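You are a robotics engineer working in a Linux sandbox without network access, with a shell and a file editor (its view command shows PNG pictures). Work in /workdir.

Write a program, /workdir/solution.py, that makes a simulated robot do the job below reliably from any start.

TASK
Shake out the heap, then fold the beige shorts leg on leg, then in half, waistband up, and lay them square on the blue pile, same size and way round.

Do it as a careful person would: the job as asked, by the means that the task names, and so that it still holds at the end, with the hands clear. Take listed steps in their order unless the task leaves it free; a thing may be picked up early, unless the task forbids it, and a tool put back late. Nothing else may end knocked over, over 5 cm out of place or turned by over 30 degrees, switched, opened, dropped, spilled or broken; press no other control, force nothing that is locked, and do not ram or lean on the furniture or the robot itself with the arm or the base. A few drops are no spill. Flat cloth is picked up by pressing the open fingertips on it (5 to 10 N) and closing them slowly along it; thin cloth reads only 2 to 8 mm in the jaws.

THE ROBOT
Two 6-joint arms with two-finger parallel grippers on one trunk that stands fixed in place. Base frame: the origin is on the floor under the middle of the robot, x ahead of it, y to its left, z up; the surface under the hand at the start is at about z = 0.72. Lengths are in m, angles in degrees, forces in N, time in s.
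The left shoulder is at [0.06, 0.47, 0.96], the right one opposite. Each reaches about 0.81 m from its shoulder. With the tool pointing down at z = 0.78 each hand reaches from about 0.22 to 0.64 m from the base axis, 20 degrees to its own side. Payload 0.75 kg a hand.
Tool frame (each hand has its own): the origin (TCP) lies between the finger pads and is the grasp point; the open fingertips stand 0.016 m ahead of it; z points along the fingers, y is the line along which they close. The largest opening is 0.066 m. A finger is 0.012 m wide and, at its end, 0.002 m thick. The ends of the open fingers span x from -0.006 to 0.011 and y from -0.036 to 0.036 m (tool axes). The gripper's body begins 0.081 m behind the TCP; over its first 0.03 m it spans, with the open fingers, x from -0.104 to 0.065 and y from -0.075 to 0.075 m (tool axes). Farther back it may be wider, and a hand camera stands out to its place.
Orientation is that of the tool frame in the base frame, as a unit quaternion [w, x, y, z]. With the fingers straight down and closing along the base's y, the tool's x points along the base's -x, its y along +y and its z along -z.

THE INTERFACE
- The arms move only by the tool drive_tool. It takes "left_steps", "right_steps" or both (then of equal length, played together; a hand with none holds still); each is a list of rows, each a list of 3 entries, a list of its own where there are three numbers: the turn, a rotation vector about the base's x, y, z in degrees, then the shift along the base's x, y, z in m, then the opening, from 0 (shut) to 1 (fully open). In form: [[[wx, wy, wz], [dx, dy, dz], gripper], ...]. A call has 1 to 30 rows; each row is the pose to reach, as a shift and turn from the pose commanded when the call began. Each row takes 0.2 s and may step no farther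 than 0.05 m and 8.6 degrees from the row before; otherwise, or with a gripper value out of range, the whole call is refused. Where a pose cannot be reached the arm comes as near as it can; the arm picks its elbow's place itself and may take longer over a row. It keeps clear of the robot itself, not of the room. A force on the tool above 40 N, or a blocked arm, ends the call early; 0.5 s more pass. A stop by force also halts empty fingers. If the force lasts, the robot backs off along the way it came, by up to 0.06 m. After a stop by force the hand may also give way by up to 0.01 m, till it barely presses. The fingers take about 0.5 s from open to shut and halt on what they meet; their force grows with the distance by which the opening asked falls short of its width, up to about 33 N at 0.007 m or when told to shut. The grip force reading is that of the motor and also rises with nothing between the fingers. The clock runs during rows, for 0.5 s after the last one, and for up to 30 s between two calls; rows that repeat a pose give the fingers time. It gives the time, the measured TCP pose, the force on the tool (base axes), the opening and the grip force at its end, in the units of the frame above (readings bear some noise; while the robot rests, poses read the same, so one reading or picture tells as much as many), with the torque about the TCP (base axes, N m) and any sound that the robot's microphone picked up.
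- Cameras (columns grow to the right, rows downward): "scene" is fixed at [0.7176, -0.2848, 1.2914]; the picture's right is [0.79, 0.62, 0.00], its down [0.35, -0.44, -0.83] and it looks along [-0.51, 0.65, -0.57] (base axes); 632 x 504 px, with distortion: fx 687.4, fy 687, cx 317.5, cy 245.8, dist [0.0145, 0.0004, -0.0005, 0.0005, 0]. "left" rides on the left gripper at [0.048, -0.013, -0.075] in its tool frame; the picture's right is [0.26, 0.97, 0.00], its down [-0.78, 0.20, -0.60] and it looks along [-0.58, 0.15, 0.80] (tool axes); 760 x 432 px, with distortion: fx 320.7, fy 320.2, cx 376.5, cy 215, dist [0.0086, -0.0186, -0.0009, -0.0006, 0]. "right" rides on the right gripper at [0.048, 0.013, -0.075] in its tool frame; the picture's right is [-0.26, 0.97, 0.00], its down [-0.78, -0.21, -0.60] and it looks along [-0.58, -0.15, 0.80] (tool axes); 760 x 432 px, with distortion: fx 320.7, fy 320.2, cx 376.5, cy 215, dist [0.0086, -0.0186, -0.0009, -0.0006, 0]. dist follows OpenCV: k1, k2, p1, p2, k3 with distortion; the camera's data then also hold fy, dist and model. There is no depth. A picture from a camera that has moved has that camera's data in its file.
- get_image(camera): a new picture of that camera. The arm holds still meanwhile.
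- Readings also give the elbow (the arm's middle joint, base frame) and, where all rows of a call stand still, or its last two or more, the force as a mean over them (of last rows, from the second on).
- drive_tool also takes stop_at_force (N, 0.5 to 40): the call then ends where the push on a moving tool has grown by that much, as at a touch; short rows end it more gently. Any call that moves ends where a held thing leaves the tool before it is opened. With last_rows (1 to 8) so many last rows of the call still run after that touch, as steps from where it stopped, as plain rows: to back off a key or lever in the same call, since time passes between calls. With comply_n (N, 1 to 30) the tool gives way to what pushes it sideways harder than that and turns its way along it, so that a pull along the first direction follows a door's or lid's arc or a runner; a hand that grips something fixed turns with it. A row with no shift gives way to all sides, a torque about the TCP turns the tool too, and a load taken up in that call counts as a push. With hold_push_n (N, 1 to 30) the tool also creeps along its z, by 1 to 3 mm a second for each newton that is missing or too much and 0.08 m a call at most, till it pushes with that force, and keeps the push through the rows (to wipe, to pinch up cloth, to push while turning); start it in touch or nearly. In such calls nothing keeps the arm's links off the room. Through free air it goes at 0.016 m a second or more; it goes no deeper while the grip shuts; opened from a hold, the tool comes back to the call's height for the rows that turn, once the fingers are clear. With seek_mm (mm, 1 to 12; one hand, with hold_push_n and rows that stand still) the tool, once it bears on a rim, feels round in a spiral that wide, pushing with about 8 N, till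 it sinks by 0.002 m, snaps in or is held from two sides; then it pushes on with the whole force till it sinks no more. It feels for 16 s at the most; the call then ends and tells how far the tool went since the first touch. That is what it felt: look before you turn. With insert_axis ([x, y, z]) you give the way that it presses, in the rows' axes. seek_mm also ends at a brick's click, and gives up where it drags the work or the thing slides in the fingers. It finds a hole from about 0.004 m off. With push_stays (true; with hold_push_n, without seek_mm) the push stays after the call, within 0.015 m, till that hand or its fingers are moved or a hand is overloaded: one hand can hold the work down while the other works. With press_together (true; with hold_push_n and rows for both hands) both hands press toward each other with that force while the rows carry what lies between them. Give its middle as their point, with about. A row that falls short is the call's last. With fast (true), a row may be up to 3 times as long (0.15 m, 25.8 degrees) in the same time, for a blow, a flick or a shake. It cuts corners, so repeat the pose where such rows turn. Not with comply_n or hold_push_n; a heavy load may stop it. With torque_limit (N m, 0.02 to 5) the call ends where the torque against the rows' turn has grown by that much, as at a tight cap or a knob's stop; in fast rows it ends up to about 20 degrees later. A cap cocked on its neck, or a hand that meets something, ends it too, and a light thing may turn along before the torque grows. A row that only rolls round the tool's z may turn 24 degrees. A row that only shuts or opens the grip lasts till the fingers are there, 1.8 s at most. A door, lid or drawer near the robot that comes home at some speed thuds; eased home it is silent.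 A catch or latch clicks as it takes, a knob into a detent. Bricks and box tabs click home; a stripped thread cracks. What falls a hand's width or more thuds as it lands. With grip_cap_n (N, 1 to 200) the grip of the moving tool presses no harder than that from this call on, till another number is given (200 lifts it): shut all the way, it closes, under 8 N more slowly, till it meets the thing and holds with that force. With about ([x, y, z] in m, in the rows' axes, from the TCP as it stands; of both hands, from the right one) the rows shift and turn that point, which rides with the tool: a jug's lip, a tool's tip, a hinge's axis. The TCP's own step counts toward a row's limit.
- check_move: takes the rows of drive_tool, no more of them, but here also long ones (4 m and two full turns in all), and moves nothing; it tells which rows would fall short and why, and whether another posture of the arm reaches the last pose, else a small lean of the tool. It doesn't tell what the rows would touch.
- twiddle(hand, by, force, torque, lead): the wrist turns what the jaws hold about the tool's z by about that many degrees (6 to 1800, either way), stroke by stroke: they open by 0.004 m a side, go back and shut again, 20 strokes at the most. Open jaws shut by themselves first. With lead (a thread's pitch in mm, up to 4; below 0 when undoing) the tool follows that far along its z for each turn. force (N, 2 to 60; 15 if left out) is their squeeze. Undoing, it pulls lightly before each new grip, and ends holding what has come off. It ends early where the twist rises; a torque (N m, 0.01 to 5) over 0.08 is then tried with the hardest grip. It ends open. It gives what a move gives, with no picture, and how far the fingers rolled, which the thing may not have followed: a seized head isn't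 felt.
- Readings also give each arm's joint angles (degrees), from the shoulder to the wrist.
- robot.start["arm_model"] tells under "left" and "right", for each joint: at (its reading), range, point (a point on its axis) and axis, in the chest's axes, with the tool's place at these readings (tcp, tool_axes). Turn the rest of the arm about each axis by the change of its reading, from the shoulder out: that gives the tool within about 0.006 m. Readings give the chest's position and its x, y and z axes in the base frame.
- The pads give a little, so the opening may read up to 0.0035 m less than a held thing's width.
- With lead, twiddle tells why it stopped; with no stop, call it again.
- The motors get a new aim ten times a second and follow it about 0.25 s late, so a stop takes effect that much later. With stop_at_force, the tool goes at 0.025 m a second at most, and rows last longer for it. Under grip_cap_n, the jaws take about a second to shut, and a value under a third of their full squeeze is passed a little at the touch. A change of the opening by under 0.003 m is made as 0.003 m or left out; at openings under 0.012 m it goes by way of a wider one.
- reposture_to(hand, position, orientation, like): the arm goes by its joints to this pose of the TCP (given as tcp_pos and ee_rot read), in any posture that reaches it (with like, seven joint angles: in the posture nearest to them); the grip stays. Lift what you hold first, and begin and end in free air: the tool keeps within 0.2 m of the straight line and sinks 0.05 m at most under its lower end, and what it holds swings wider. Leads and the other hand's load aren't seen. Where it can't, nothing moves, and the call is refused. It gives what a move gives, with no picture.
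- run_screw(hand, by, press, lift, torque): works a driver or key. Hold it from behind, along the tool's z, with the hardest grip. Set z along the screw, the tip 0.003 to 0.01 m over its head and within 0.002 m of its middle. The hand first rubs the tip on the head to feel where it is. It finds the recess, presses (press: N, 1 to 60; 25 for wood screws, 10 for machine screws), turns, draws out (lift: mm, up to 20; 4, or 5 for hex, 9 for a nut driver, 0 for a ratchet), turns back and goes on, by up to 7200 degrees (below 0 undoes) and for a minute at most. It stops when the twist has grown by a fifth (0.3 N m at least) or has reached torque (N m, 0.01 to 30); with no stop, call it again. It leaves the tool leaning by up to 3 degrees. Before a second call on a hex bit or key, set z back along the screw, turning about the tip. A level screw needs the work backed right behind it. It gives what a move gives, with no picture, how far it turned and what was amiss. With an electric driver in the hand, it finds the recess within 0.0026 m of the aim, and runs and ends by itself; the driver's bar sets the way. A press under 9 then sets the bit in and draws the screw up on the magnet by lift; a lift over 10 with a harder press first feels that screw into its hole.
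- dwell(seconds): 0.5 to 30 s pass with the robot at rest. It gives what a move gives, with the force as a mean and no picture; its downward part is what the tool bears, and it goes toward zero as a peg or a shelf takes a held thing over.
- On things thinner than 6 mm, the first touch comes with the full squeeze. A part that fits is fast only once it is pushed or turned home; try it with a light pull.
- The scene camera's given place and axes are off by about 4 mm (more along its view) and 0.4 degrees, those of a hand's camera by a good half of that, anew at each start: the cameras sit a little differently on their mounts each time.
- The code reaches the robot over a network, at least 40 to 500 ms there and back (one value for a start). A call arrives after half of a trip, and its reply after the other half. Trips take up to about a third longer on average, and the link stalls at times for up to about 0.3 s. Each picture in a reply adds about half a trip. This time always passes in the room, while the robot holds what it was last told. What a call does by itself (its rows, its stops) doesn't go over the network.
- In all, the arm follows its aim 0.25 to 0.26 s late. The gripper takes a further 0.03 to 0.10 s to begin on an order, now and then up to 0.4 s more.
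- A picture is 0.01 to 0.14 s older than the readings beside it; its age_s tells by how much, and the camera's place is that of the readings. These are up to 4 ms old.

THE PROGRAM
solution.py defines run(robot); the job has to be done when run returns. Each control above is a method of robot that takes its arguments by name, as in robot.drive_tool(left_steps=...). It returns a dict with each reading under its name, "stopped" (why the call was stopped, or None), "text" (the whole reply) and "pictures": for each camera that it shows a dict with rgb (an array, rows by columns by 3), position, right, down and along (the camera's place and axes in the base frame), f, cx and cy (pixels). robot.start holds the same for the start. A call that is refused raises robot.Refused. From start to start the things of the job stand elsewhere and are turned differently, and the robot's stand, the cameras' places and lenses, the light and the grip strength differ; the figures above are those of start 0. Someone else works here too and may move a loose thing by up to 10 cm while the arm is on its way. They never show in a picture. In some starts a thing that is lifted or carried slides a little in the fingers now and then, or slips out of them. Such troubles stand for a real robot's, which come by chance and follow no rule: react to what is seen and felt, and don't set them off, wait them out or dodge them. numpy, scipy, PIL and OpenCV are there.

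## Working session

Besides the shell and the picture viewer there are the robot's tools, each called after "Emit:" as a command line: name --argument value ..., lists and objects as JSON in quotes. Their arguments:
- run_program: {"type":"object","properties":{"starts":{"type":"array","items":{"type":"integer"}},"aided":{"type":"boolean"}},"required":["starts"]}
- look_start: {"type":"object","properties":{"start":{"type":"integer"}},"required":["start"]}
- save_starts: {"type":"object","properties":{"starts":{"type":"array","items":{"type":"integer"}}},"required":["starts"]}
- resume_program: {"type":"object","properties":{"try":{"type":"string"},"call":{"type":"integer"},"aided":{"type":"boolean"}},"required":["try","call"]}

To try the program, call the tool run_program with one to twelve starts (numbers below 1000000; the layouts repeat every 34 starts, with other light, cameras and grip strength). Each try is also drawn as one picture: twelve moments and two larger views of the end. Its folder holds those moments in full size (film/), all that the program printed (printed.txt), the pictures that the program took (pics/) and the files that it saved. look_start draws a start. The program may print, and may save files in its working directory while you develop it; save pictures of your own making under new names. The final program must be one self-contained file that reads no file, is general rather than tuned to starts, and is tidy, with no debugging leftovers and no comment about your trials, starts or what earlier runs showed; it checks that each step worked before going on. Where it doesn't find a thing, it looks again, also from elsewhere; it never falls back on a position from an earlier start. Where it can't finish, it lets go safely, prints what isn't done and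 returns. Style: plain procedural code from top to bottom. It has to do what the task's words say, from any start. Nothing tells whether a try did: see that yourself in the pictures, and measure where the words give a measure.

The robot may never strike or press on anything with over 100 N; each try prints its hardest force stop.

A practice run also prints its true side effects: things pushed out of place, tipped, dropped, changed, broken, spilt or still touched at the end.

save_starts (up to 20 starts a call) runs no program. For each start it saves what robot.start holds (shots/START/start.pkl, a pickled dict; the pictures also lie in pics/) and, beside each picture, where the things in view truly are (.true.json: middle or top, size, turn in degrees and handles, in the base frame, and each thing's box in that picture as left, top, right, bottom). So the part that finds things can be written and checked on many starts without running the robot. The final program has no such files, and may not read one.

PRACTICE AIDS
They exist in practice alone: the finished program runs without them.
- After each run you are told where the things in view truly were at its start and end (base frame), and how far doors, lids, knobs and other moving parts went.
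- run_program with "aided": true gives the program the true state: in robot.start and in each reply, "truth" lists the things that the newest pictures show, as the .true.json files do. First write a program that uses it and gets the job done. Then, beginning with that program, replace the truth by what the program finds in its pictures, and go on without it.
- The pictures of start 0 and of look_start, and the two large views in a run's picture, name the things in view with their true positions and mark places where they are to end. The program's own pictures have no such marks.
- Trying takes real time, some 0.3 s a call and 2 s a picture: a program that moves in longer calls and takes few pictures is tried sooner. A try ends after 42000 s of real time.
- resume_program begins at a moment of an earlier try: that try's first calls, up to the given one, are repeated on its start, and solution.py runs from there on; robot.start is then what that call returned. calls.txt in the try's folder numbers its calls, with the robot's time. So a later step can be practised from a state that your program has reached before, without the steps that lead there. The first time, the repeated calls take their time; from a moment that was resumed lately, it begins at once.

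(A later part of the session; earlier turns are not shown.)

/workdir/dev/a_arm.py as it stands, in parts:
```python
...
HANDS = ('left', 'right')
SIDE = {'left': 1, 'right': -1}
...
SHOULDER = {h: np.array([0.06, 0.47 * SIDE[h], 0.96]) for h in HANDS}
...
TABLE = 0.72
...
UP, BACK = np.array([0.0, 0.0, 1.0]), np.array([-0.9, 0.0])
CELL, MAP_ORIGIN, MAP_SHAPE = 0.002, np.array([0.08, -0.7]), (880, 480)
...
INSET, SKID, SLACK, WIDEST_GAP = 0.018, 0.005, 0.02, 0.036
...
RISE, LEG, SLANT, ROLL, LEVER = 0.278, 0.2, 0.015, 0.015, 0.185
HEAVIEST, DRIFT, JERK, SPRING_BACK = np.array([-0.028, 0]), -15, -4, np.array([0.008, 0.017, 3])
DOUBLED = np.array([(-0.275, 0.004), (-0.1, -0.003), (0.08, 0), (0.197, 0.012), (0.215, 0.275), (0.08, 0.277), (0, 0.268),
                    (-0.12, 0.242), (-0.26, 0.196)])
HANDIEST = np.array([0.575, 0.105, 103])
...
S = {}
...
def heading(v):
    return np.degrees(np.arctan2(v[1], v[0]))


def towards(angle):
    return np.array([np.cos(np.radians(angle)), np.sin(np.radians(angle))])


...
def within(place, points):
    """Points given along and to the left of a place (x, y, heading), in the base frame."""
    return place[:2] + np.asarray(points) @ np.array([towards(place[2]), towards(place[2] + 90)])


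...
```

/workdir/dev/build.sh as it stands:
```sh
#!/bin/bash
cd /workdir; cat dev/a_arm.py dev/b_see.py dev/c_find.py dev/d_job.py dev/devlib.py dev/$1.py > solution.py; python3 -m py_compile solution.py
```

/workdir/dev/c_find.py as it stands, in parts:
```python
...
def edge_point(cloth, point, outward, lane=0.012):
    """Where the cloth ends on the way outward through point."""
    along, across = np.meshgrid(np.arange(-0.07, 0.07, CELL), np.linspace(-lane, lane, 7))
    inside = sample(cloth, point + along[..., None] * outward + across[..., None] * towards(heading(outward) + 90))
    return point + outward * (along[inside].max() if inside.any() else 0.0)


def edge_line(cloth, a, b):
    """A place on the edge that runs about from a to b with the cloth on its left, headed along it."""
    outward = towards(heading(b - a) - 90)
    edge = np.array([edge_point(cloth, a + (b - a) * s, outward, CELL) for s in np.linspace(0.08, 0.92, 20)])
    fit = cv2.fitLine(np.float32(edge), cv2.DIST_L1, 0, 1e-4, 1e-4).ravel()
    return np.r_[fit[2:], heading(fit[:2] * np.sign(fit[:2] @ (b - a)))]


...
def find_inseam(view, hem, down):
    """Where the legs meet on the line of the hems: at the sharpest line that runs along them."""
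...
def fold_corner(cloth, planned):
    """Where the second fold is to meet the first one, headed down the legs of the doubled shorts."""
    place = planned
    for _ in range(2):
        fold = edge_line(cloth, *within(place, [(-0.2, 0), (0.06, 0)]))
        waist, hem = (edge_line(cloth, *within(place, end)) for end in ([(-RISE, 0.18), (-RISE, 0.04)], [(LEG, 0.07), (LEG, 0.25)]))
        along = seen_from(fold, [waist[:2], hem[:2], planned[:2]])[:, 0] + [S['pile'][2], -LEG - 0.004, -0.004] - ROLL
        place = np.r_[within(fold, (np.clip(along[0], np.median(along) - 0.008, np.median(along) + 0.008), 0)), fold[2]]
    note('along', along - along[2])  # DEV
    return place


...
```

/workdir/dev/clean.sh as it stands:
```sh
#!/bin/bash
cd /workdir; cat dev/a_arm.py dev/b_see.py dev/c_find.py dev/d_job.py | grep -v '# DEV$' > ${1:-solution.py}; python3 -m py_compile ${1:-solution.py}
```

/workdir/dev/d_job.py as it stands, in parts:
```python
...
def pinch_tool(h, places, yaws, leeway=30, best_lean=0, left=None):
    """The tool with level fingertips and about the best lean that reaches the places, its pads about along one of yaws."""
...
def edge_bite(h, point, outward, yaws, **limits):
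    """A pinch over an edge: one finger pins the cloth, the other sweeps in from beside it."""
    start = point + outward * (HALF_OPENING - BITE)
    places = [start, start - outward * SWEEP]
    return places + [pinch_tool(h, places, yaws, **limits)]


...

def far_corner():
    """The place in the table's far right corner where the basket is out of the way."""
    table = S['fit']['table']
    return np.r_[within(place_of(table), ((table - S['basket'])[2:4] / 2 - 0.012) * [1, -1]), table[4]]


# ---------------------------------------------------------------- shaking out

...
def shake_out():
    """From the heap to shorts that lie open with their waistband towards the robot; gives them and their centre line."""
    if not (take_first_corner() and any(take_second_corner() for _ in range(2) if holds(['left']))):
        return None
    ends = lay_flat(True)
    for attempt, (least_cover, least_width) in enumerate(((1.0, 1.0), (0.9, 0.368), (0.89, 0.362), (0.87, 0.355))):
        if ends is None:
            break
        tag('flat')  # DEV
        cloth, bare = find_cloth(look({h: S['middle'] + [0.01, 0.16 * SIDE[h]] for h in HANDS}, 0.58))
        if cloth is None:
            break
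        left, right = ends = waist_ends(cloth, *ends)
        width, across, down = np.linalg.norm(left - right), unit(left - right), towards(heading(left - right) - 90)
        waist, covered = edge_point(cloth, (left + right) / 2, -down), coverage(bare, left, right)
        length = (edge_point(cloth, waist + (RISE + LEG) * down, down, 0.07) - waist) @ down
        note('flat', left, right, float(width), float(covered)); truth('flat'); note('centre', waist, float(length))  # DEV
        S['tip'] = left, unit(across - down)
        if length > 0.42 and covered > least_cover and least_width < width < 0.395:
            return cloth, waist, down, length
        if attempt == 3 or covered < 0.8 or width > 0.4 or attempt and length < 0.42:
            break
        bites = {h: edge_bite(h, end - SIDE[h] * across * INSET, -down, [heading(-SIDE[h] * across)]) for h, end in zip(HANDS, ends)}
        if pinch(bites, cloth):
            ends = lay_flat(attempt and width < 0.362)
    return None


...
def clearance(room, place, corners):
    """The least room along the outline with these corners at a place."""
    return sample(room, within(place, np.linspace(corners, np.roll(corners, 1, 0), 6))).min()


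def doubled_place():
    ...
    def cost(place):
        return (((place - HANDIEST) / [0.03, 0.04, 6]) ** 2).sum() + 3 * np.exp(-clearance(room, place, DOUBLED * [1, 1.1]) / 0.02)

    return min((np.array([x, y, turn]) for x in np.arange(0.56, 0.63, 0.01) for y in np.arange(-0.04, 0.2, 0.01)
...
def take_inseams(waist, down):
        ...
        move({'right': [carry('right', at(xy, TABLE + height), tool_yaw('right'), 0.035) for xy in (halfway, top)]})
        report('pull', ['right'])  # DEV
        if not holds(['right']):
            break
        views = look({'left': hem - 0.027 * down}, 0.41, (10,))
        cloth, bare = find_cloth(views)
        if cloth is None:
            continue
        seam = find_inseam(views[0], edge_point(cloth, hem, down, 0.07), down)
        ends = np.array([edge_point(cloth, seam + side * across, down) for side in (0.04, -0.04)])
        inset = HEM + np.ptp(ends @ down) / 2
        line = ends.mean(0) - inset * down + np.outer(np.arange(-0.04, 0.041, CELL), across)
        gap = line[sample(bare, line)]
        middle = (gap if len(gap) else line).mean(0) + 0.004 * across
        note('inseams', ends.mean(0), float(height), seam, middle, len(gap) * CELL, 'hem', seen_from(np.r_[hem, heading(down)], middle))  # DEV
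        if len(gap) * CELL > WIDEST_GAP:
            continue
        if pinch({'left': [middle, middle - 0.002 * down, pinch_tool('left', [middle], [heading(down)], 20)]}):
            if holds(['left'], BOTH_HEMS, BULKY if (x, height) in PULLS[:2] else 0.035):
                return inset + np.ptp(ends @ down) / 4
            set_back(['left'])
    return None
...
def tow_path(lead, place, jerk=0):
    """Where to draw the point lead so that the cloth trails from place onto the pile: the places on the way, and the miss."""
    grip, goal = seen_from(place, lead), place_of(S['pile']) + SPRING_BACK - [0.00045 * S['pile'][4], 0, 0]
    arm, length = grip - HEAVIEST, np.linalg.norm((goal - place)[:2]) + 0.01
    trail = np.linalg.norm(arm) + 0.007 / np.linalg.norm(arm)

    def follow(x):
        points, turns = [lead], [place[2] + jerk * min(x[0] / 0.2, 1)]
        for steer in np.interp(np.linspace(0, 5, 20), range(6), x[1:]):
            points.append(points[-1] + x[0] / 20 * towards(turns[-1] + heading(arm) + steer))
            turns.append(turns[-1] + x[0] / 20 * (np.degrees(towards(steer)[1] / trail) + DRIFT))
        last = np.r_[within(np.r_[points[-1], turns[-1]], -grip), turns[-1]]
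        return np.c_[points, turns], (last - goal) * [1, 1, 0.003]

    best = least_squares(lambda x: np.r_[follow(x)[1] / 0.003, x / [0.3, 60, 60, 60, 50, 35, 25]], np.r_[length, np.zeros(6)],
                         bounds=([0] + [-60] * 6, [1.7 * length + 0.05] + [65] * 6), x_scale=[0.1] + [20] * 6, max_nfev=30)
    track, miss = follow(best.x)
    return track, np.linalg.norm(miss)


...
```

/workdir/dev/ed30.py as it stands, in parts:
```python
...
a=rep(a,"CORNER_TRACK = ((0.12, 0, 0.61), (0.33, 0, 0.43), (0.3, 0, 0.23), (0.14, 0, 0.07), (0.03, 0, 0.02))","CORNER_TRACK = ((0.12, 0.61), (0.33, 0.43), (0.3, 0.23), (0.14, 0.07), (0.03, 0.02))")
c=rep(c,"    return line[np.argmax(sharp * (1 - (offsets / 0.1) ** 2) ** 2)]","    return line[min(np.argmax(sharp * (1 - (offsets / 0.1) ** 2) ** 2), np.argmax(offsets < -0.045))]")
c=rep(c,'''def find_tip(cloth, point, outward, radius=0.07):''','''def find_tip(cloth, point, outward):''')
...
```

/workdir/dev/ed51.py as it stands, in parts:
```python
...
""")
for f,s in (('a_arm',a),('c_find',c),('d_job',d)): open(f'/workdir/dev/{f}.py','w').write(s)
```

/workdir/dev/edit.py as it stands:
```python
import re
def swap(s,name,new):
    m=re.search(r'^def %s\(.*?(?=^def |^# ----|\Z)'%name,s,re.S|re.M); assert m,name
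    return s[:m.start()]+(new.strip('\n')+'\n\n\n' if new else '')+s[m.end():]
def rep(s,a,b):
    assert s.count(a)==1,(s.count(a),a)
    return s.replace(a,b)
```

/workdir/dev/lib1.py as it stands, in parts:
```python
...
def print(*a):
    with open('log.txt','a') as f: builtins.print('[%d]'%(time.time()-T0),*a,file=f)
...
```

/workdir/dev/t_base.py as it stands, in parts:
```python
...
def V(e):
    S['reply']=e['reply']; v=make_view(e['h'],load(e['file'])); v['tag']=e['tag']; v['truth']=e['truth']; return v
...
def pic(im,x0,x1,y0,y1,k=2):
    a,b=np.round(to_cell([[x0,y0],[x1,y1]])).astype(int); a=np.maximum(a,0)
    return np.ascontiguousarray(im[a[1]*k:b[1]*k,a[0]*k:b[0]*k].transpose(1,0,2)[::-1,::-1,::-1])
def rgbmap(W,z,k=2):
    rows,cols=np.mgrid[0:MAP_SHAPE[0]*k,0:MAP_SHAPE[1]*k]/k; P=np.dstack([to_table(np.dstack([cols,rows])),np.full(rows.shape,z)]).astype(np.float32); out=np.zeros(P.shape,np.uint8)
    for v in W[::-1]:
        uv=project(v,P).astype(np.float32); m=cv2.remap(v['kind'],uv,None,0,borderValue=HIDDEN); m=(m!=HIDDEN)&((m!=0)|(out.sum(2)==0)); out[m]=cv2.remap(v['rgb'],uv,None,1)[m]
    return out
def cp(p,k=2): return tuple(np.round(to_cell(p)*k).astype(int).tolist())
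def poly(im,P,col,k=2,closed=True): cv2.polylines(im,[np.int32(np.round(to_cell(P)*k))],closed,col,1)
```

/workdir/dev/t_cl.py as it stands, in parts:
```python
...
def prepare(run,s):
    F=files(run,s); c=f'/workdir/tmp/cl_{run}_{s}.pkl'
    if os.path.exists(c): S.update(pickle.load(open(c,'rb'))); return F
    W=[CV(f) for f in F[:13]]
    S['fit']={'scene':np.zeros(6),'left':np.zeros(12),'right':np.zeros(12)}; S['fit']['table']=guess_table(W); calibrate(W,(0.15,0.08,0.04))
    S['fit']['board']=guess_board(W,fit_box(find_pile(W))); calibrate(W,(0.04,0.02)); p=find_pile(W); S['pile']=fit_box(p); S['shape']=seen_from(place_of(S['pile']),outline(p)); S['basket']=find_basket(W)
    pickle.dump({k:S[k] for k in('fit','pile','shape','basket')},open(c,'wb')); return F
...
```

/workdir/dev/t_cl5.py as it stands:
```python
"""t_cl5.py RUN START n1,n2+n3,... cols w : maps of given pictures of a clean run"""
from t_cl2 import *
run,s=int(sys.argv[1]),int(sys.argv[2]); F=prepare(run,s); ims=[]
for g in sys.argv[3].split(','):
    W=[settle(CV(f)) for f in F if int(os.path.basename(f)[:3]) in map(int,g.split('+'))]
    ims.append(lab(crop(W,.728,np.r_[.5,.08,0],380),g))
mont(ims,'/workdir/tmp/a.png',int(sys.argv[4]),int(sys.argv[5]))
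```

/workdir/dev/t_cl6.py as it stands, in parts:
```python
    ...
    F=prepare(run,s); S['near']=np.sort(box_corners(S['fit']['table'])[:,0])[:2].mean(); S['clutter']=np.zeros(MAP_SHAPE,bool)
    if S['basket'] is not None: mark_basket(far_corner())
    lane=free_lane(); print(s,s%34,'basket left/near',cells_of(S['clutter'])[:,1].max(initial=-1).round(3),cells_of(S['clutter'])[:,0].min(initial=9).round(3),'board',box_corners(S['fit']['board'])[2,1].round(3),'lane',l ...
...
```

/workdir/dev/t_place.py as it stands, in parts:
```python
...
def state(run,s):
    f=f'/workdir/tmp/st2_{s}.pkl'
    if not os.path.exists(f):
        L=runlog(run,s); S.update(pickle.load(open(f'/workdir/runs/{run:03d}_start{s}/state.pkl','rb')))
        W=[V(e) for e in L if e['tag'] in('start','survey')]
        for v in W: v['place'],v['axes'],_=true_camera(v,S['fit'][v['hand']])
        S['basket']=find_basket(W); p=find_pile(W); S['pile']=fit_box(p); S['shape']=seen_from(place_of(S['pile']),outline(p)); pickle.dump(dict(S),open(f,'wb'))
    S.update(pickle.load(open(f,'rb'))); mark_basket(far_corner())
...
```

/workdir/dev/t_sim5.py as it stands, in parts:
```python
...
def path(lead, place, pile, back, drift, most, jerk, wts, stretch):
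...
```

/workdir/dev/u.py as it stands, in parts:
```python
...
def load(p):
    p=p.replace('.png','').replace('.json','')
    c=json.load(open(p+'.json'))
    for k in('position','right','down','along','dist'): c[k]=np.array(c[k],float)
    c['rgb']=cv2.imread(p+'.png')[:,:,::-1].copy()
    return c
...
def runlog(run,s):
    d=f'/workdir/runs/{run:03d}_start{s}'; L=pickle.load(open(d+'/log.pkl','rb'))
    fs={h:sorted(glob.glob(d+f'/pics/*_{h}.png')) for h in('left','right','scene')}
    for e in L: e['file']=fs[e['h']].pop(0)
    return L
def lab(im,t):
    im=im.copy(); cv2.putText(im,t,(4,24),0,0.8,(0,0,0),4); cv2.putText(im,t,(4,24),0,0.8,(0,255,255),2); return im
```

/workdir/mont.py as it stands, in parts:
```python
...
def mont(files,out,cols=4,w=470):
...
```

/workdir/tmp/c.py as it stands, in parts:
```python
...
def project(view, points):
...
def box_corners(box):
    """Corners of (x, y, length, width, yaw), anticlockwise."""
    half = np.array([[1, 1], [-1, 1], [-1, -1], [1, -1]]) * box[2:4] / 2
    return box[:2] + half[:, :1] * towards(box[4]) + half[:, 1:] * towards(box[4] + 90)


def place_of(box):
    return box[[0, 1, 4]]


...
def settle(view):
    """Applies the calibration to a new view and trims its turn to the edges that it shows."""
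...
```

```bash
cd /workdir/dev; grep -n 'line\[' c_find_0{35,47,49}.py | grep -v 'line\[(i\|line\[::2' ; grep -n 'inseam' ed4*.py | cut -c1-220; cat > t_seam4.py <<'EOF'
from t_base import *
import glob,re
ims=[]
def uncapped(view,hem,down):
    offsets = np.arange(0.1, -0.1, -CELL / 2)
    line = hem + offsets[:, None] * towards(heading(down) + 90)
    grid = line - np.arange(0.012, 0.09, CELL)[:, None, None] * down
    pixels = np.float32(project(view, np.dstack([grid, np.full(grid.shape[:2], TABLE + 0.012)])))
    strip = np.log(cv2.remap(np.float32(view['rgb'][..., 0]) + 10, pixels, None, cv2.INTER_LINEAR, borderMode=cv2.BORDER_REPLICATE))
    fine, coarse = (cv2.GaussianBlur(strip, (0, 0), blur, sigmaY=2) for blur in (1.2, 2.4))
    sharp = cv2.GaussianBlur(((fine - coarse) ** 2).mean(0)[None], (0, 0), 12)[0]
    k=np.argmax(sharp * (1 - (offsets / 0.1) ** 2) ** 2); return line[k],offsets[k]
for run in (47,49,50):
  for d in sorted(glob.glob(f'/workdir/runs/{run:03d}_start*')):
    s=int(d.split('start')[1]); txt=open(d+'/printed.txt').read()
    L=[l for l in txt.split('\n') if 'inseams' in l]
    print(run,s,s%34,' | '.join(l.split('hem')[-1] for l in L))
EOF
python3 t_seam4.py; grep -h inseams /workdir/runs/050_start512/printed.txt
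```

```text
c_find_035.py:93:    return line[min(np.argmax(sharp * (1 - (offsets / 0.1) ** 2) ** 2), np.argmax(offsets < -0.045))]
c_find_047.py:93:    return line[min(np.argmax(sharp * (1 - (offsets / 0.1) ** 2) ** 2), np.argmax(offsets < -0.045))]
c_find_049.py:93:    return line[min(np.argmax(sharp * (1 - (offsets / 0.1) ** 2) ** 2), np.argmax(offsets < -0.045))]
47 444 2 
47 445 3 
47 446 4 
47 447 5 
47 448 6 
47 449 7 
47 451 9 
47 452 10 
47 454 12 
47 459 17 
47 461 19 
47 464 22 
49 476 0 
49 477 1 
49 484 8 
49 487 11 
49 489 13 
49 490 14 
49 491 15 
49 492 16 
49 494 18 
49 496 20 
49 497 21 
49 505 29 
50 512 2 
50 516 6 
50 533 23 
50 534 24 
50 535 25 
50 536 26 
50 537 27 
50 538 28 
50 540 30 
50 541 31 
50 542 32 
50 543 33 
```

```bash
cd /workdir/dev; cat devlib.py | head -60; ls /workdir/runs/050_start512; grep -n 'def runlog' -A12 u.py; grep -n -i 'seam\|0.045' ed33.py ed35.py | cut -c1-200 | head -20
```

```text
import time,pickle,warnings
warnings.filterwarnings('ignore')
T0=time.time(); TR={}; LOG=[]; D={'tag':'survey'}
def note(*a):
    with open('log.txt','a') as f: print('[%d|%.1f]'%(time.time()-T0,S['reply']['time_s']),*[np.round(x,3).tolist() if isinstance(x,(np.ndarray,float)) else x for x in a],file=f)
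def report(tag,hands=HANDS):
    r=S['reply']
    for h in hands:
        m=measured(h); note(tag,h,m[0],'err',np.round((m[0]-S[h][0])*1000).astype(int),'r',np.round(np.degrees((S[h][1].inv()*m[1]).as_rotvec()),1),'Fz',r[h+'_force'][2],'w',r[h+'_width']*1000,'g',r[h+'_grasp_force'])
def absorb(r):
    for t in r.get('truth',[]) or []:
        if t['name'].startswith('folded') and t['centre'][2]<0.745: continue
        TR[t['name']]=t
def truth(tag=''):
    t=TR.get('beige shorts')
    if t: note('  TRUTH',tag,t['own_corners'],'neck',t['neck'],'top',t['top_z'],'open',t['lies_open'],{k:v for k,v in t.items() if k not in('name','box','own_corners','neck','centre','top_z','lies_open','corners')} or '',t['corners'] if tag in('folded','end') else '')
    return t
def tag(t): D['tag']=t
def record(h,r,tag=None):
    absorb(r)
    LOG.append(dict(h=h,tag=tag or D['tag'],truth=dict(TR),t=S['reply']['time_s'],reply={k:v for k,v in S['reply'].items() if k not in('pictures','text','truth')}))
    pickle.dump(LOG,open('log.pkl','wb'))
    pickle.dump({k:v for k,v in S.items() if k in('fit','near','shape','basket','pile','middle','hints')},open('state.pkl','wb'))
def snap(h,tag):
    r=S['robot'].get_image(camera=h); record(h,r,tag); return truth(tag) if any(t['name']=='beige shorts' for t in r.get('truth') or []) else None
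def dev_start():
    robot=S['robot']
    for h in HANDS+('scene',): record(h,robot.start,'start')
    D['v']=v=int(abs(robot.start['left_tcp_pos'][0])*1e4); globals().update(variant(v)); note('start',v,variant(v))
def dev_corner(corners,idx,every=None,held=None):
    t=TR.get('beige shorts')
    def miss(c): return min(np.linalg.norm(c['point']-t['own_corners'][i][:2]) for i in idx) if t else 0
    truth(D['tag'])
    for c in (corners if every is None else every)[:6]: note('   corner','*' if miss(c)<.033 else ' ',c['point'],*(('tip',) if 'angle' not in c else (round(c['angle']),'round',round(roundness(c),1))),'span',0. if held is None else float(np.linalg.norm(at(c['point'],TABLE)-held)))
    if corners and miss(corners[0])>0.033: note('VISION WRONG',corners[0]['point'])
    return [c for c in corners if miss(c)<=0.033]
def dev_corners(): return TR['beige shorts']['own_corners']+[TR['beige shorts']['neck']] if 'beige shorts' in TR else np.zeros((4,3))
def dev_hang(): pass
def dev_bites(*a): note('bites',[(b[0].round(3).tolist(),None if b[2] is None else (round(heading(b[2].apply([-1,0,0]))),round(np.degrees(np.arccos(-.99999*b[2].apply(UP)[2]))))) for b in a])
def dev_astray(a,attempt): return a
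def dev_take(c,m,s): return c
calls.txt
film
film.png
log.pkl
log.txt
pics
printed.txt
solution.py
state.pkl
32:def runlog(run,s):
33-    d=f'/workdir/runs/{run:03d}_start{s}'; L=pickle.load(open(d+'/log.pkl','rb'))
34-    fs={h:sorted(glob.glob(d+f'/pics/*_{h}.png')) for h in('left','right','scene')}
35-    for e in L: e['file']=fs[e['h']].pop(0)
36-    return L
37-def lab(im,t):
38-    im=im.copy(); cv2.putText(im,t,(4,24),0,0.8,(0,0,0),4); cv2.putText(im,t,(4,24),0,0.8,(0,255,255),2); return im
ed33.py:104:    S['tip'], shift = (within(place, (0.14, -0.045)), towards(place[2] - 35)), np.zeros(2)
```

```bash
cd /workdir/dev; cat > t_seam4.py <<'EOF'
from t_base import *
import glob,re,ast
ims=[]
def uncapped(view,hem,down):
    offsets = np.arange(0.1, -0.1, -CELL / 2)
    line = hem + offsets[:, None] * towards(heading(down) + 90)
    grid = line - np.arange(0.012, 0.09, CELL)[:, None, None] * down
    pixels = np.float32(project(view, np.dstack([grid, np.full(grid.shape[:2], TABLE + 0.012)])))
    strip = np.log(cv2.remap(np.float32(view['rgb'][..., 0]) + 10, pixels, None, cv2.INTER_LINEAR, borderMode=cv2.BORDER_REPLICATE))
    fine, coarse = (cv2.GaussianBlur(strip, (0, 0), blur, sigmaY=2) for blur in (1.2, 2.4))
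    sharp = cv2.GaussianBlur(((fine - coarse) ** 2).mean(0)[None], (0, 0), 12)[0]
    k=np.argmax(sharp * (1 - (offsets / 0.1) ** 2) ** 2); return line[k],offsets[k]
for run in (33,34,47,49,50):
  for d in sorted(glob.glob(f'/workdir/runs/{run:03d}_start*')):
    s=int(d.split('start')[1]); txt=open(d+'/log.txt').read()
    N=[l for l in txt.split('\n') if '] inseams' in l]
    if not N: continue
    try: L=[e for e in runlog(run,s)]
    except Exception as ex: continue
    S.update(pickle.load(open(d+'/state.pkl','rb')))
    for l in N:
        t=float(l.split('|')[1].split(']')[0]); arr=[ast.literal_eval(x) for x in re.findall(r'\[-?\d[^\]|]*\]',l)]
        if len(arr)<4: continue
        off=arr[-1][1]
        if off>-0.036: continue
        e=min((e for e in L if e['tag'].startswith('gap')),key=lambda e:abs(e['t']-t)); v=settle(V(e)); mid=np.array(arr[2])
        down=towards(5); hem=np.array(arr[0])-off*towards(95); p,o=uncapped(v,hem,down)
        print(run,s,s%34,off,round(o,3),np.round(np.linalg.norm(p-.035*down-SHOULDER['left'][:2]),3))
        im=rgbmap([v],.73); poly(im,np.array([mid+.033*towards(95),mid-.033*towards(95)]),(255,0,0)); cv2.circle(im,cp(p-.035*down),3,(0,0,255),-1)
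        im=np.pad(im,((0,200),(0,200),(0,0))); ims.append(lab(pic(im,hem[0]-.16,hem[0]+.06,hem[1]-.13,hem[1]+.09),'%d'%s))
mont(ims,'/workdir/tmp/a.png',5,330)
EOF
python3 t_seam4.py
```

```text
33 342 2 -0.045 -0.06 0.698
33 345 5 -0.045 -0.072 0.703
33 357 17 -0.045 -0.045 0.687
47 444 2 -0.045 -0.051 0.699
47 447 5 -0.045 -0.056 0.687
50 512 2 -0.041 -0.06 0.701
50 533 23 -0.041 -0.043 0.689
```

View /workdir/tmp/a.png

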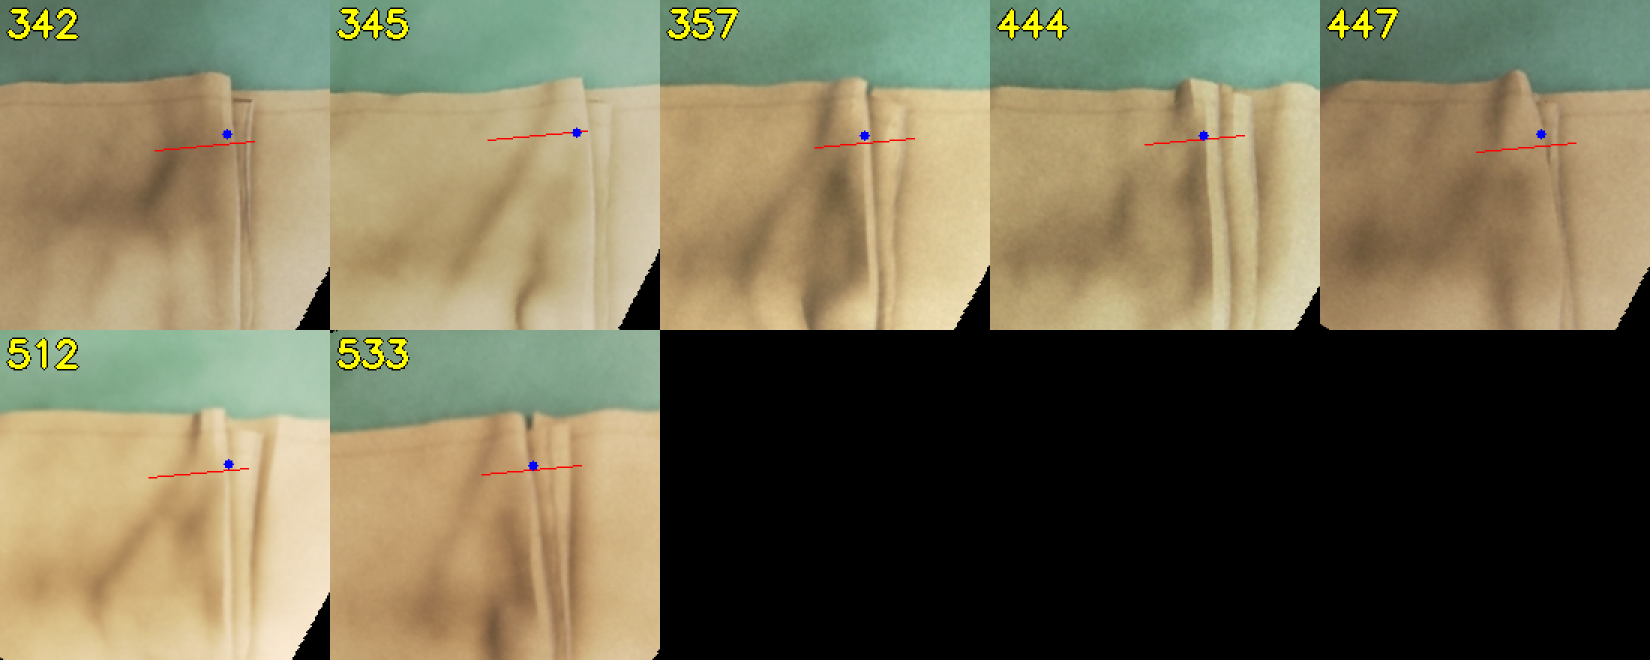

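```bash
cd /workdir/dev; python3 t_cl5.py 051 547 31,44,62,79,82,99+100,104,121,137,151,154,157,161,164,174,191+192,208+209,226+227 6 320; cp /workdir/tmp/a.png /workdir/tmp/b.png; python3 t_cl5.py 051 548 64,67,71,74,77,94+95,112+113,130+131,150+151 5 320
```

```text
(no output)
```

View /workdir/tmp/b.png

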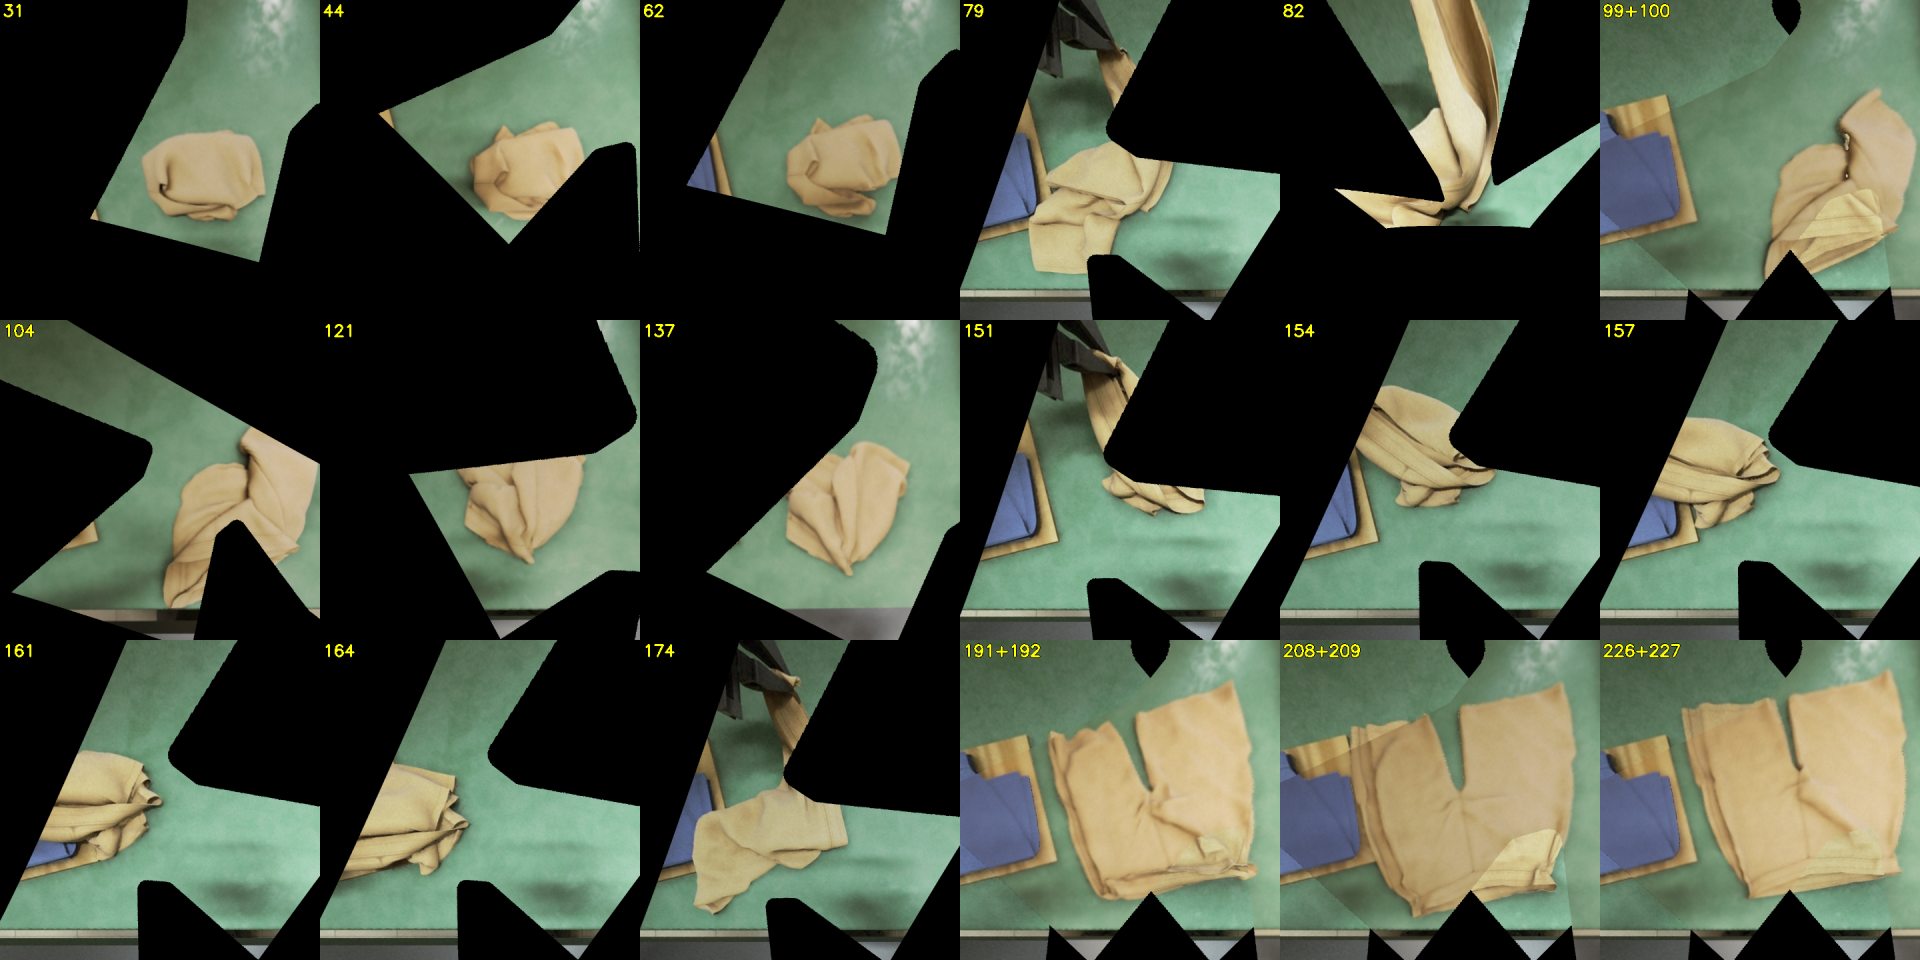

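View /workdir/tmp/a.png

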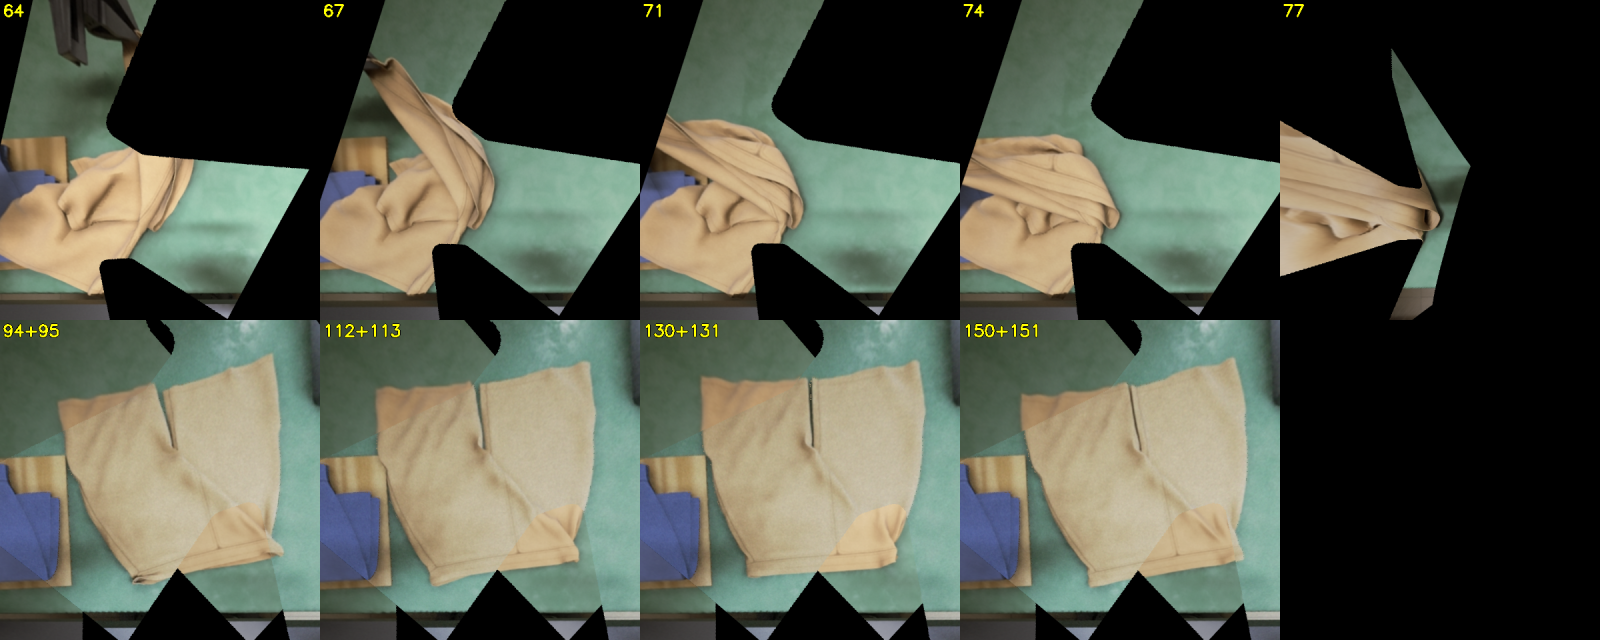

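```bash
cd /workdir/dev; for f in a_arm b_see c_find d_job; do cp $f.py ${f}_051.py; done; cat > ed52.py <<'EOF'
from edit import *
a,c,d=(open(f'/workdir/dev/{f}_051.py').read() for f in ('a_arm','c_find','d_job'))
a=rep(a,"np.array([0.008, 0.017, 3])","np.array([0.015, 0.016, 3])")
d=rep(d,"place_of(S['pile']) + SPRING_BACK - [0.00045 * S['pile'][4], 0, 0]","place_of(S['pile']) + SPRING_BACK")
c=rep(c,"    return line[min(np.argmax(sharp * (1 - (offsets / 0.1) ** 2) ** 2), np.argmax(offsets < -0.045))]","    return line[np.argmax(sharp * (1 - (offsets / 0.1) ** 2) ** 2)]")
c=rep(c,"""        waist, hem = (edge_line(cloth, *within(place, end)) for end in ([(-RISE, 0.18), (-RISE, 0.04)], [(LEG, 0.07), (LEG, 0.25)]))
""","""        waist = edge_line(cloth, *within(place, [(-RISE, 0.18), (-RISE, 0.04)]))
        hem = edge_line(cloth, *within(place, [(LEG, 0.07), (LEG, 0.25)]))
""")
d=rep(d,"seam = find_inseam(views[0], edge_point(cloth, hem, down, 0.07), down)","seam = find_inseam(views[0], edge_point(cloth, hem - 0.01 * across, down, 0.07), down)")
d=rep(d,"(gap if len(gap) else line).mean(0) + 0.004 * across","(gap if len(gap) else line).mean(0) + 0.003 * across")
d=swap(d,'far_corner','''
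def far_corner():
    """The place at the table's far right corner where the basket is out of the way; its rim may overhang a little."""
    table = S['fit']['table']
    x, y = within(place_of(table), ((table - S['basket'])[2:4] / 2 - 0.012) * [1, -1])
    return np.array([x, y - np.clip(y + S['basket'][3] / 2 + 0.13, 0, 0.04), table[4]])
''')
d=rep(d,"""        bites = {h: edge_bite(h, end - SIDE[h] * across * INSET, -down, [heading(-SIDE[h] * across)]) for h, end in zip(HANDS, ends)}
""","""        bites = {h: edge_bite(h, end - SIDE[h] * across * INSET, -down, [heading(-SIDE[h] * across)])
                 for h, end in zip(HANDS, ends)}
""")
d=rep(d,"""        return (((place - HANDIEST) / [0.03, 0.04, 6]) ** 2).sum() + 3 * np.exp(-clearance(room, place, DOUBLED * [1, 1.1]) / 0.02)
""","""        crowding = np.exp(-clearance(room, place, DOUBLED * [1, 1.1]) / 0.02)
        return (((place - HANDIEST) / [0.03, 0.04, 6]) ** 2).sum() + 3 * crowding
""")
for f,s in (('a_arm',a),('c_find',c),('d_job',d)): open(f'/workdir/dev/{f}.py','w').write(s)
EOF
python3 ed52.py && python3 t_cl6.py 051 546,549,550,551 && python3 - <<'EOF'
import sys; sys.path.insert(0,'/workdir/dev'); sys.argv=['x']
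from t_cl6 import *
for s in (546,549):
    prepare(51,s); S['clutter']=np.zeros(MAP_SHAPE,bool)
    for d in (.69,.70,.71,.72,.73):
        p=SHOULDER['left'][:2]+d*towards(-50); t=pinch_tool('left',[p],[5],20); print(s,d,None if t is None else round(np.degrees(np.arccos(-t.apply(UP)[2]))))
prepare(51,550); print(S['basket'],far_corner(),box_corners(S['fit']['table']))
EOF
```

```text
546 2 basket left/near -0.326 0.666 board 0.279 lane [0.31 0.03 5.  ]
    90 102 width 0.388 cover 0.937 gap 0.000 off centre -0.056
549 5 basket left/near -0.328 0.664 board 0.271 lane [0.31 0.03 5.  ]
    98 110 width 0.384 cover 0.978 gap 0.000 off centre -0.054
    305 316 width 0.370 cover 0.985 gap 0.000 off centre -0.024
550 6 basket left/near -0.1 0.618 board 0.429 lane [0.31 0.07 5.  ]
    107 118 width 0.375 cover 0.893 gap 0.000 off centre -0.005
551 7 basket left/near -0.126 0.666 board 0.411 lane [0.31 0.06 5.  ]
    87 99 width 0.382 cover 0.928 gap 0.000 off centre -0.009
546 0.69 None
546 0.7 None
546 0.71 None
546 0.72 None
546 0.73 None
549 0.69 None
549 0.7 None
549 0.71 None
549 0.72 None
549 0.73 None
[ 0.57 -0.15  0.29  0.24 -9.46] [ 0.77 -0.23 -0.65] [[ 0.95  1.15]
 [ 0.16  1.16]
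 [ 0.15 -0.32]
 [ 0.93 -0.33]]
```

```bash
cd /workdir/dev; python3 - <<'EOF'
import sys; sys.path.insert(0,'/workdir/dev'); sys.argv=['x']
from t_cl6 import *
prepare(51,546); S['clutter']=np.zeros(MAP_SHAPE,bool)
for lee in (20,30,40):
  print('leeway',lee)
  for x in (.58,.56,.54,.52,.50,.48,.46):
    row=[]
    for y in (.06,.04,.02,0,-.02,-.04,-.06,-.08):
        t=pinch_tool('left',[np.array([x,y])],[5],lee); row.append('   -   ' if t is None else '%3d/%3d'%(np.degrees(np.arccos(min(1,-t.apply(UP)[2]))),heading(t.apply([-1,0,0]))))
    print(x,*row)
EOF
cd /workdir/runs; grep -h '] inseams\|no tool' 047_*/log.txt 049_*/log.txt 050_*/log.txt | cut -c1-130 | awk '{print $2,$3,$4,$5,$8,$9,$10,$12,$13}' | sort -k6 | head -50
```

```text
leeway 20
0.58  40/  5  40/ -4  39/-14    -       -       -       -       -   
0.56  31/  5  31/ -4  40/ -4  39/-14    -       -       -       -   
0.54  23/  5  31/  5  31/ -4  31/-14  43/-14    -       -       -   
0.52  15/  5  23/  5  31/  5  31/ -4  36/-14    -       -       -   
0.5  11/  5  15/  5  23/  5  35/  5  35/ -4  36/-14    -       -   
0.48   3/  4  11/  5  19/  5  27/  5  27/ -4  31/-14  43/-14    -   
0.46   0/  5   3/  4  11/  5  19/  5  31/  5  31/ -4  36/-14    -   
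leeway 30
0.58  31/ -4  31/-14  39/-14  39/-25    -       -       -       -   
0.56  23/ -4  31/ -4  31/-14  39/-14  44/-25    -       -       -   
0.54  23/  5  23/ -4  31/ -4  31/-14  35/-25  44/-25    -       -   
0.52  15/  5  23/  5  31/  5  31/ -4  36/-14  35/-25    -       -   
0.5  11/  5  15/  5  23/  5  27/ -4  27/-15  36/-14  39/-25    -   
0.48   3/  4  11/  5  19/  5  27/  5  27/ -4  31/-14  31/-25  44/-25
0.46   0/  5   3/  4  11/  5  19/  5  23/ -4  31/ -4  27/-25  35/-25
leeway 40
0.58  31/ -4  31/-14  39/-14  39/-25    -       -       -       -   
0.56  23/ -4  31/ -4  31/-14  39/-14  44/-25    -       -       -   
0.54  23/  5  23/ -4  31/ -4  31/-14  35/-25  44/-25    -       -   
0.52  15/  5  23/  5  31/  5  31/ -4  36/-14  35/-25  39/-35    -   
0.5  11/  5  15/  5  23/  5  27/ -4  27/-15  36/-14  39/-25  43/-35
0.48   3/  4  11/  5  19/  5  27/  5  27/ -4  31/-14  31/-25  35/-35
0.46   0/  5   3/  4  11/  5  19/  5  23/ -4  31/ -4  27/-25  35/-25
no tool {'left': array([     
no tool {'left': array([     
no tool {'left': array([     
no tool {'right': array([0.356,     
inseams [0.614, -0.001] 0.132 [0.579, -0.004] 0.0 [-0.009, -0.028]
inseams [0.576, -0.004] 0.165 [0.541, -0.007] 0.0 [-0.015, -0.028]
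inseams [0.611, -0.004] 0.132 [0.571, -0.008] 0.0 [-0.017, -0.027]
inseams [0.606, -0.011] 0.132 [0.567, -0.016] 0.0 [-0.021, -0.031]
inseams [0.573, -0.014] 0.165 [0.533, -0.017] 0.0 [-0.023, -0.033]
inseams [0.567, -0.019] 0.165 [0.527, -0.023] 0.0 [-0.029, -0.034]
inseams [0.611, 0.008] 0.132 [0.574, 0.005] 0.0 [-0.015, -0.045]
inseams [0.603, 0.011] 0.132 [0.564, 0.009] 0.0 [-0.025, -0.041]
inseams [0.592, 0.022] 0.132 [0.557, 0.015] 0.0 [-0.025, -0.004]
inseams [0.6, 0.02] 0.132 [0.557, 0.016] 0.0 [-0.033, -0.045]
inseams [0.602, 0.019] 0.132 [0.565, 0.017] 0.0 [-0.023, -0.035]
inseams [0.618, 0.027] 0.132 [0.58, 0.023] 0.0 [-0.009, -0.041]
inseams [0.611, 0.035] 0.132 [0.574, 0.032] 0.0 [-0.013, -0.021]
inseams [0.607, 0.037] 0.132 [0.568, 0.034] 0.0 [-0.019, -0.019]
inseams [0.608, 0.04] 0.132 [0.568, 0.036] 0.0 [-0.019, -0.016]
inseams [0.604, 0.04] 0.132 [0.566, 0.036] 0.0 [-0.021, -0.021]
inseams [0.616, 0.04] 0.132 [0.578, 0.037] 0.0 [-0.009, -0.022]
inseams [0.591, 0.046] 0.132 [0.546, 0.039] 0.0 [-0.035, 0.024]
inseams [0.61, 0.046] 0.132 [0.574, 0.042] 0.0 [-0.013, -0.022]
inseams [0.609, 0.047] 0.132 [0.57, 0.042] 0.0 [-0.017, -0.023]
inseams [0.603, 0.05] 0.132 [0.567, 0.044] 0.0 [-0.021, -0.028]
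inseams [0.603, 0.049] 0.132 [0.565, 0.044] 0.0 [-0.023, -0.027]
inseams [0.609, 0.052] 0.132 [0.572, 0.047] 0.0 [-0.013, -0.01]
inseams [0.594, 0.051] 0.132 [0.558, 0.047] 0.0 [-0.029, -0.016]
inseams [0.608, 0.057] 0.132 [0.572, 0.052] 0.0 [-0.013, -0.009]
inseams [0.609, 0.057] 0.132 [0.573, 0.052] 0.0 [-0.013, -0.013]
inseams [0.609, 0.056] 0.132 [0.573, 0.052] 0.0 [-0.013, -0.01]
inseams [0.61, 0.063] 0.132 [0.571, 0.058] 0.0 [-0.015, -0.009]
inseams [0.603, 0.068] 0.132 [0.564, 0.063] 0.0 [-0.021, -0.001]
inseams [0.608, 0.071] 0.132 [0.573, 0.066] 0.0 [-0.011, -0.004]
inseams [0.591, 0.074] 0.132 [0.551, 0.066] 0.0 [-0.029, 0.011]
inseams [0.619, 0.075] 0.132 [0.579, 0.071] 0.0 [-0.005, 0.007]
inseams [0.606, 0.084] 0.132 [0.564, 0.078] 0.0 [-0.019, 0.002]
inseams [0.608, 0.091] 0.132 [0.568, 0.085] 0.0 [-0.019, -0.023]
inseams [0.607, 0.097] 0.132 [0.569, 0.093] 0.0 [-0.017, -0.009]
inseams [0.609, 0.099] 0.132 [0.574, 0.096] 0.0 [-0.011, 0.008]
inseams [0.6, 0.1] 0.132 [0.561, 0.096] 0.0 [-0.025, -0.003]
inseams [0.608, 0.108] 0.132 [0.57, 0.107] 0.0 [-0.015, 0.022]
inseams [0.603, 0.121] 0.132 [0.567, 0.118] 0.0 [-0.017, 0.012]
inseams [0.604, 0.126] 0.132 [0.57, 0.122] 0.0 [-0.013, 0.024]
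```

```bash
cd /workdir/dev; ./build.sh e42 && cd /workdir && timeout 550 python3 dev/mock.py 176 2>&1 | tail -3; dev/clean.sh; cp solution.py dev/clean_052.py; awk 'length>130{print FNR": "length}' solution.py
```

```text
    s.start=pickle.load(open(f'/workdir/shots/{n%34}/start.pkl','rb')); s.r=dict(s.start); s.n=n; s.L=[]; import glob; d=sorted(glob.glob(f'/workdir/runs/02[5-7]_start{n}'))[-1]; s.state=pickle.load(open(d+'/state.pkl','rb')); s.log=pickle.load(open(d+'/log.pkl','rb')); s.txt=open(d+'/log.txt').read()
                                                                                                                         ~~~~~~~~~~~~~~~~~~~~~~~~~~~~~~~~~~~~~~~~~~~~~~~~~~~~^^^^
IndexError: list index out of range
```

```bash
cd /workdir/dev; ./build.sh e42 && cd /workdir && timeout 550 python3 dev/mock.py 181 2>&1 | tail -3; dev/clean.sh; cmp solution.py dev/clean_052.py; grep -c DEV solution.py
```

```text
[4|246.5] RESULT the blue pile has shifted
Not done: the blue pile has shifted.
181 time 267 basket
0
```

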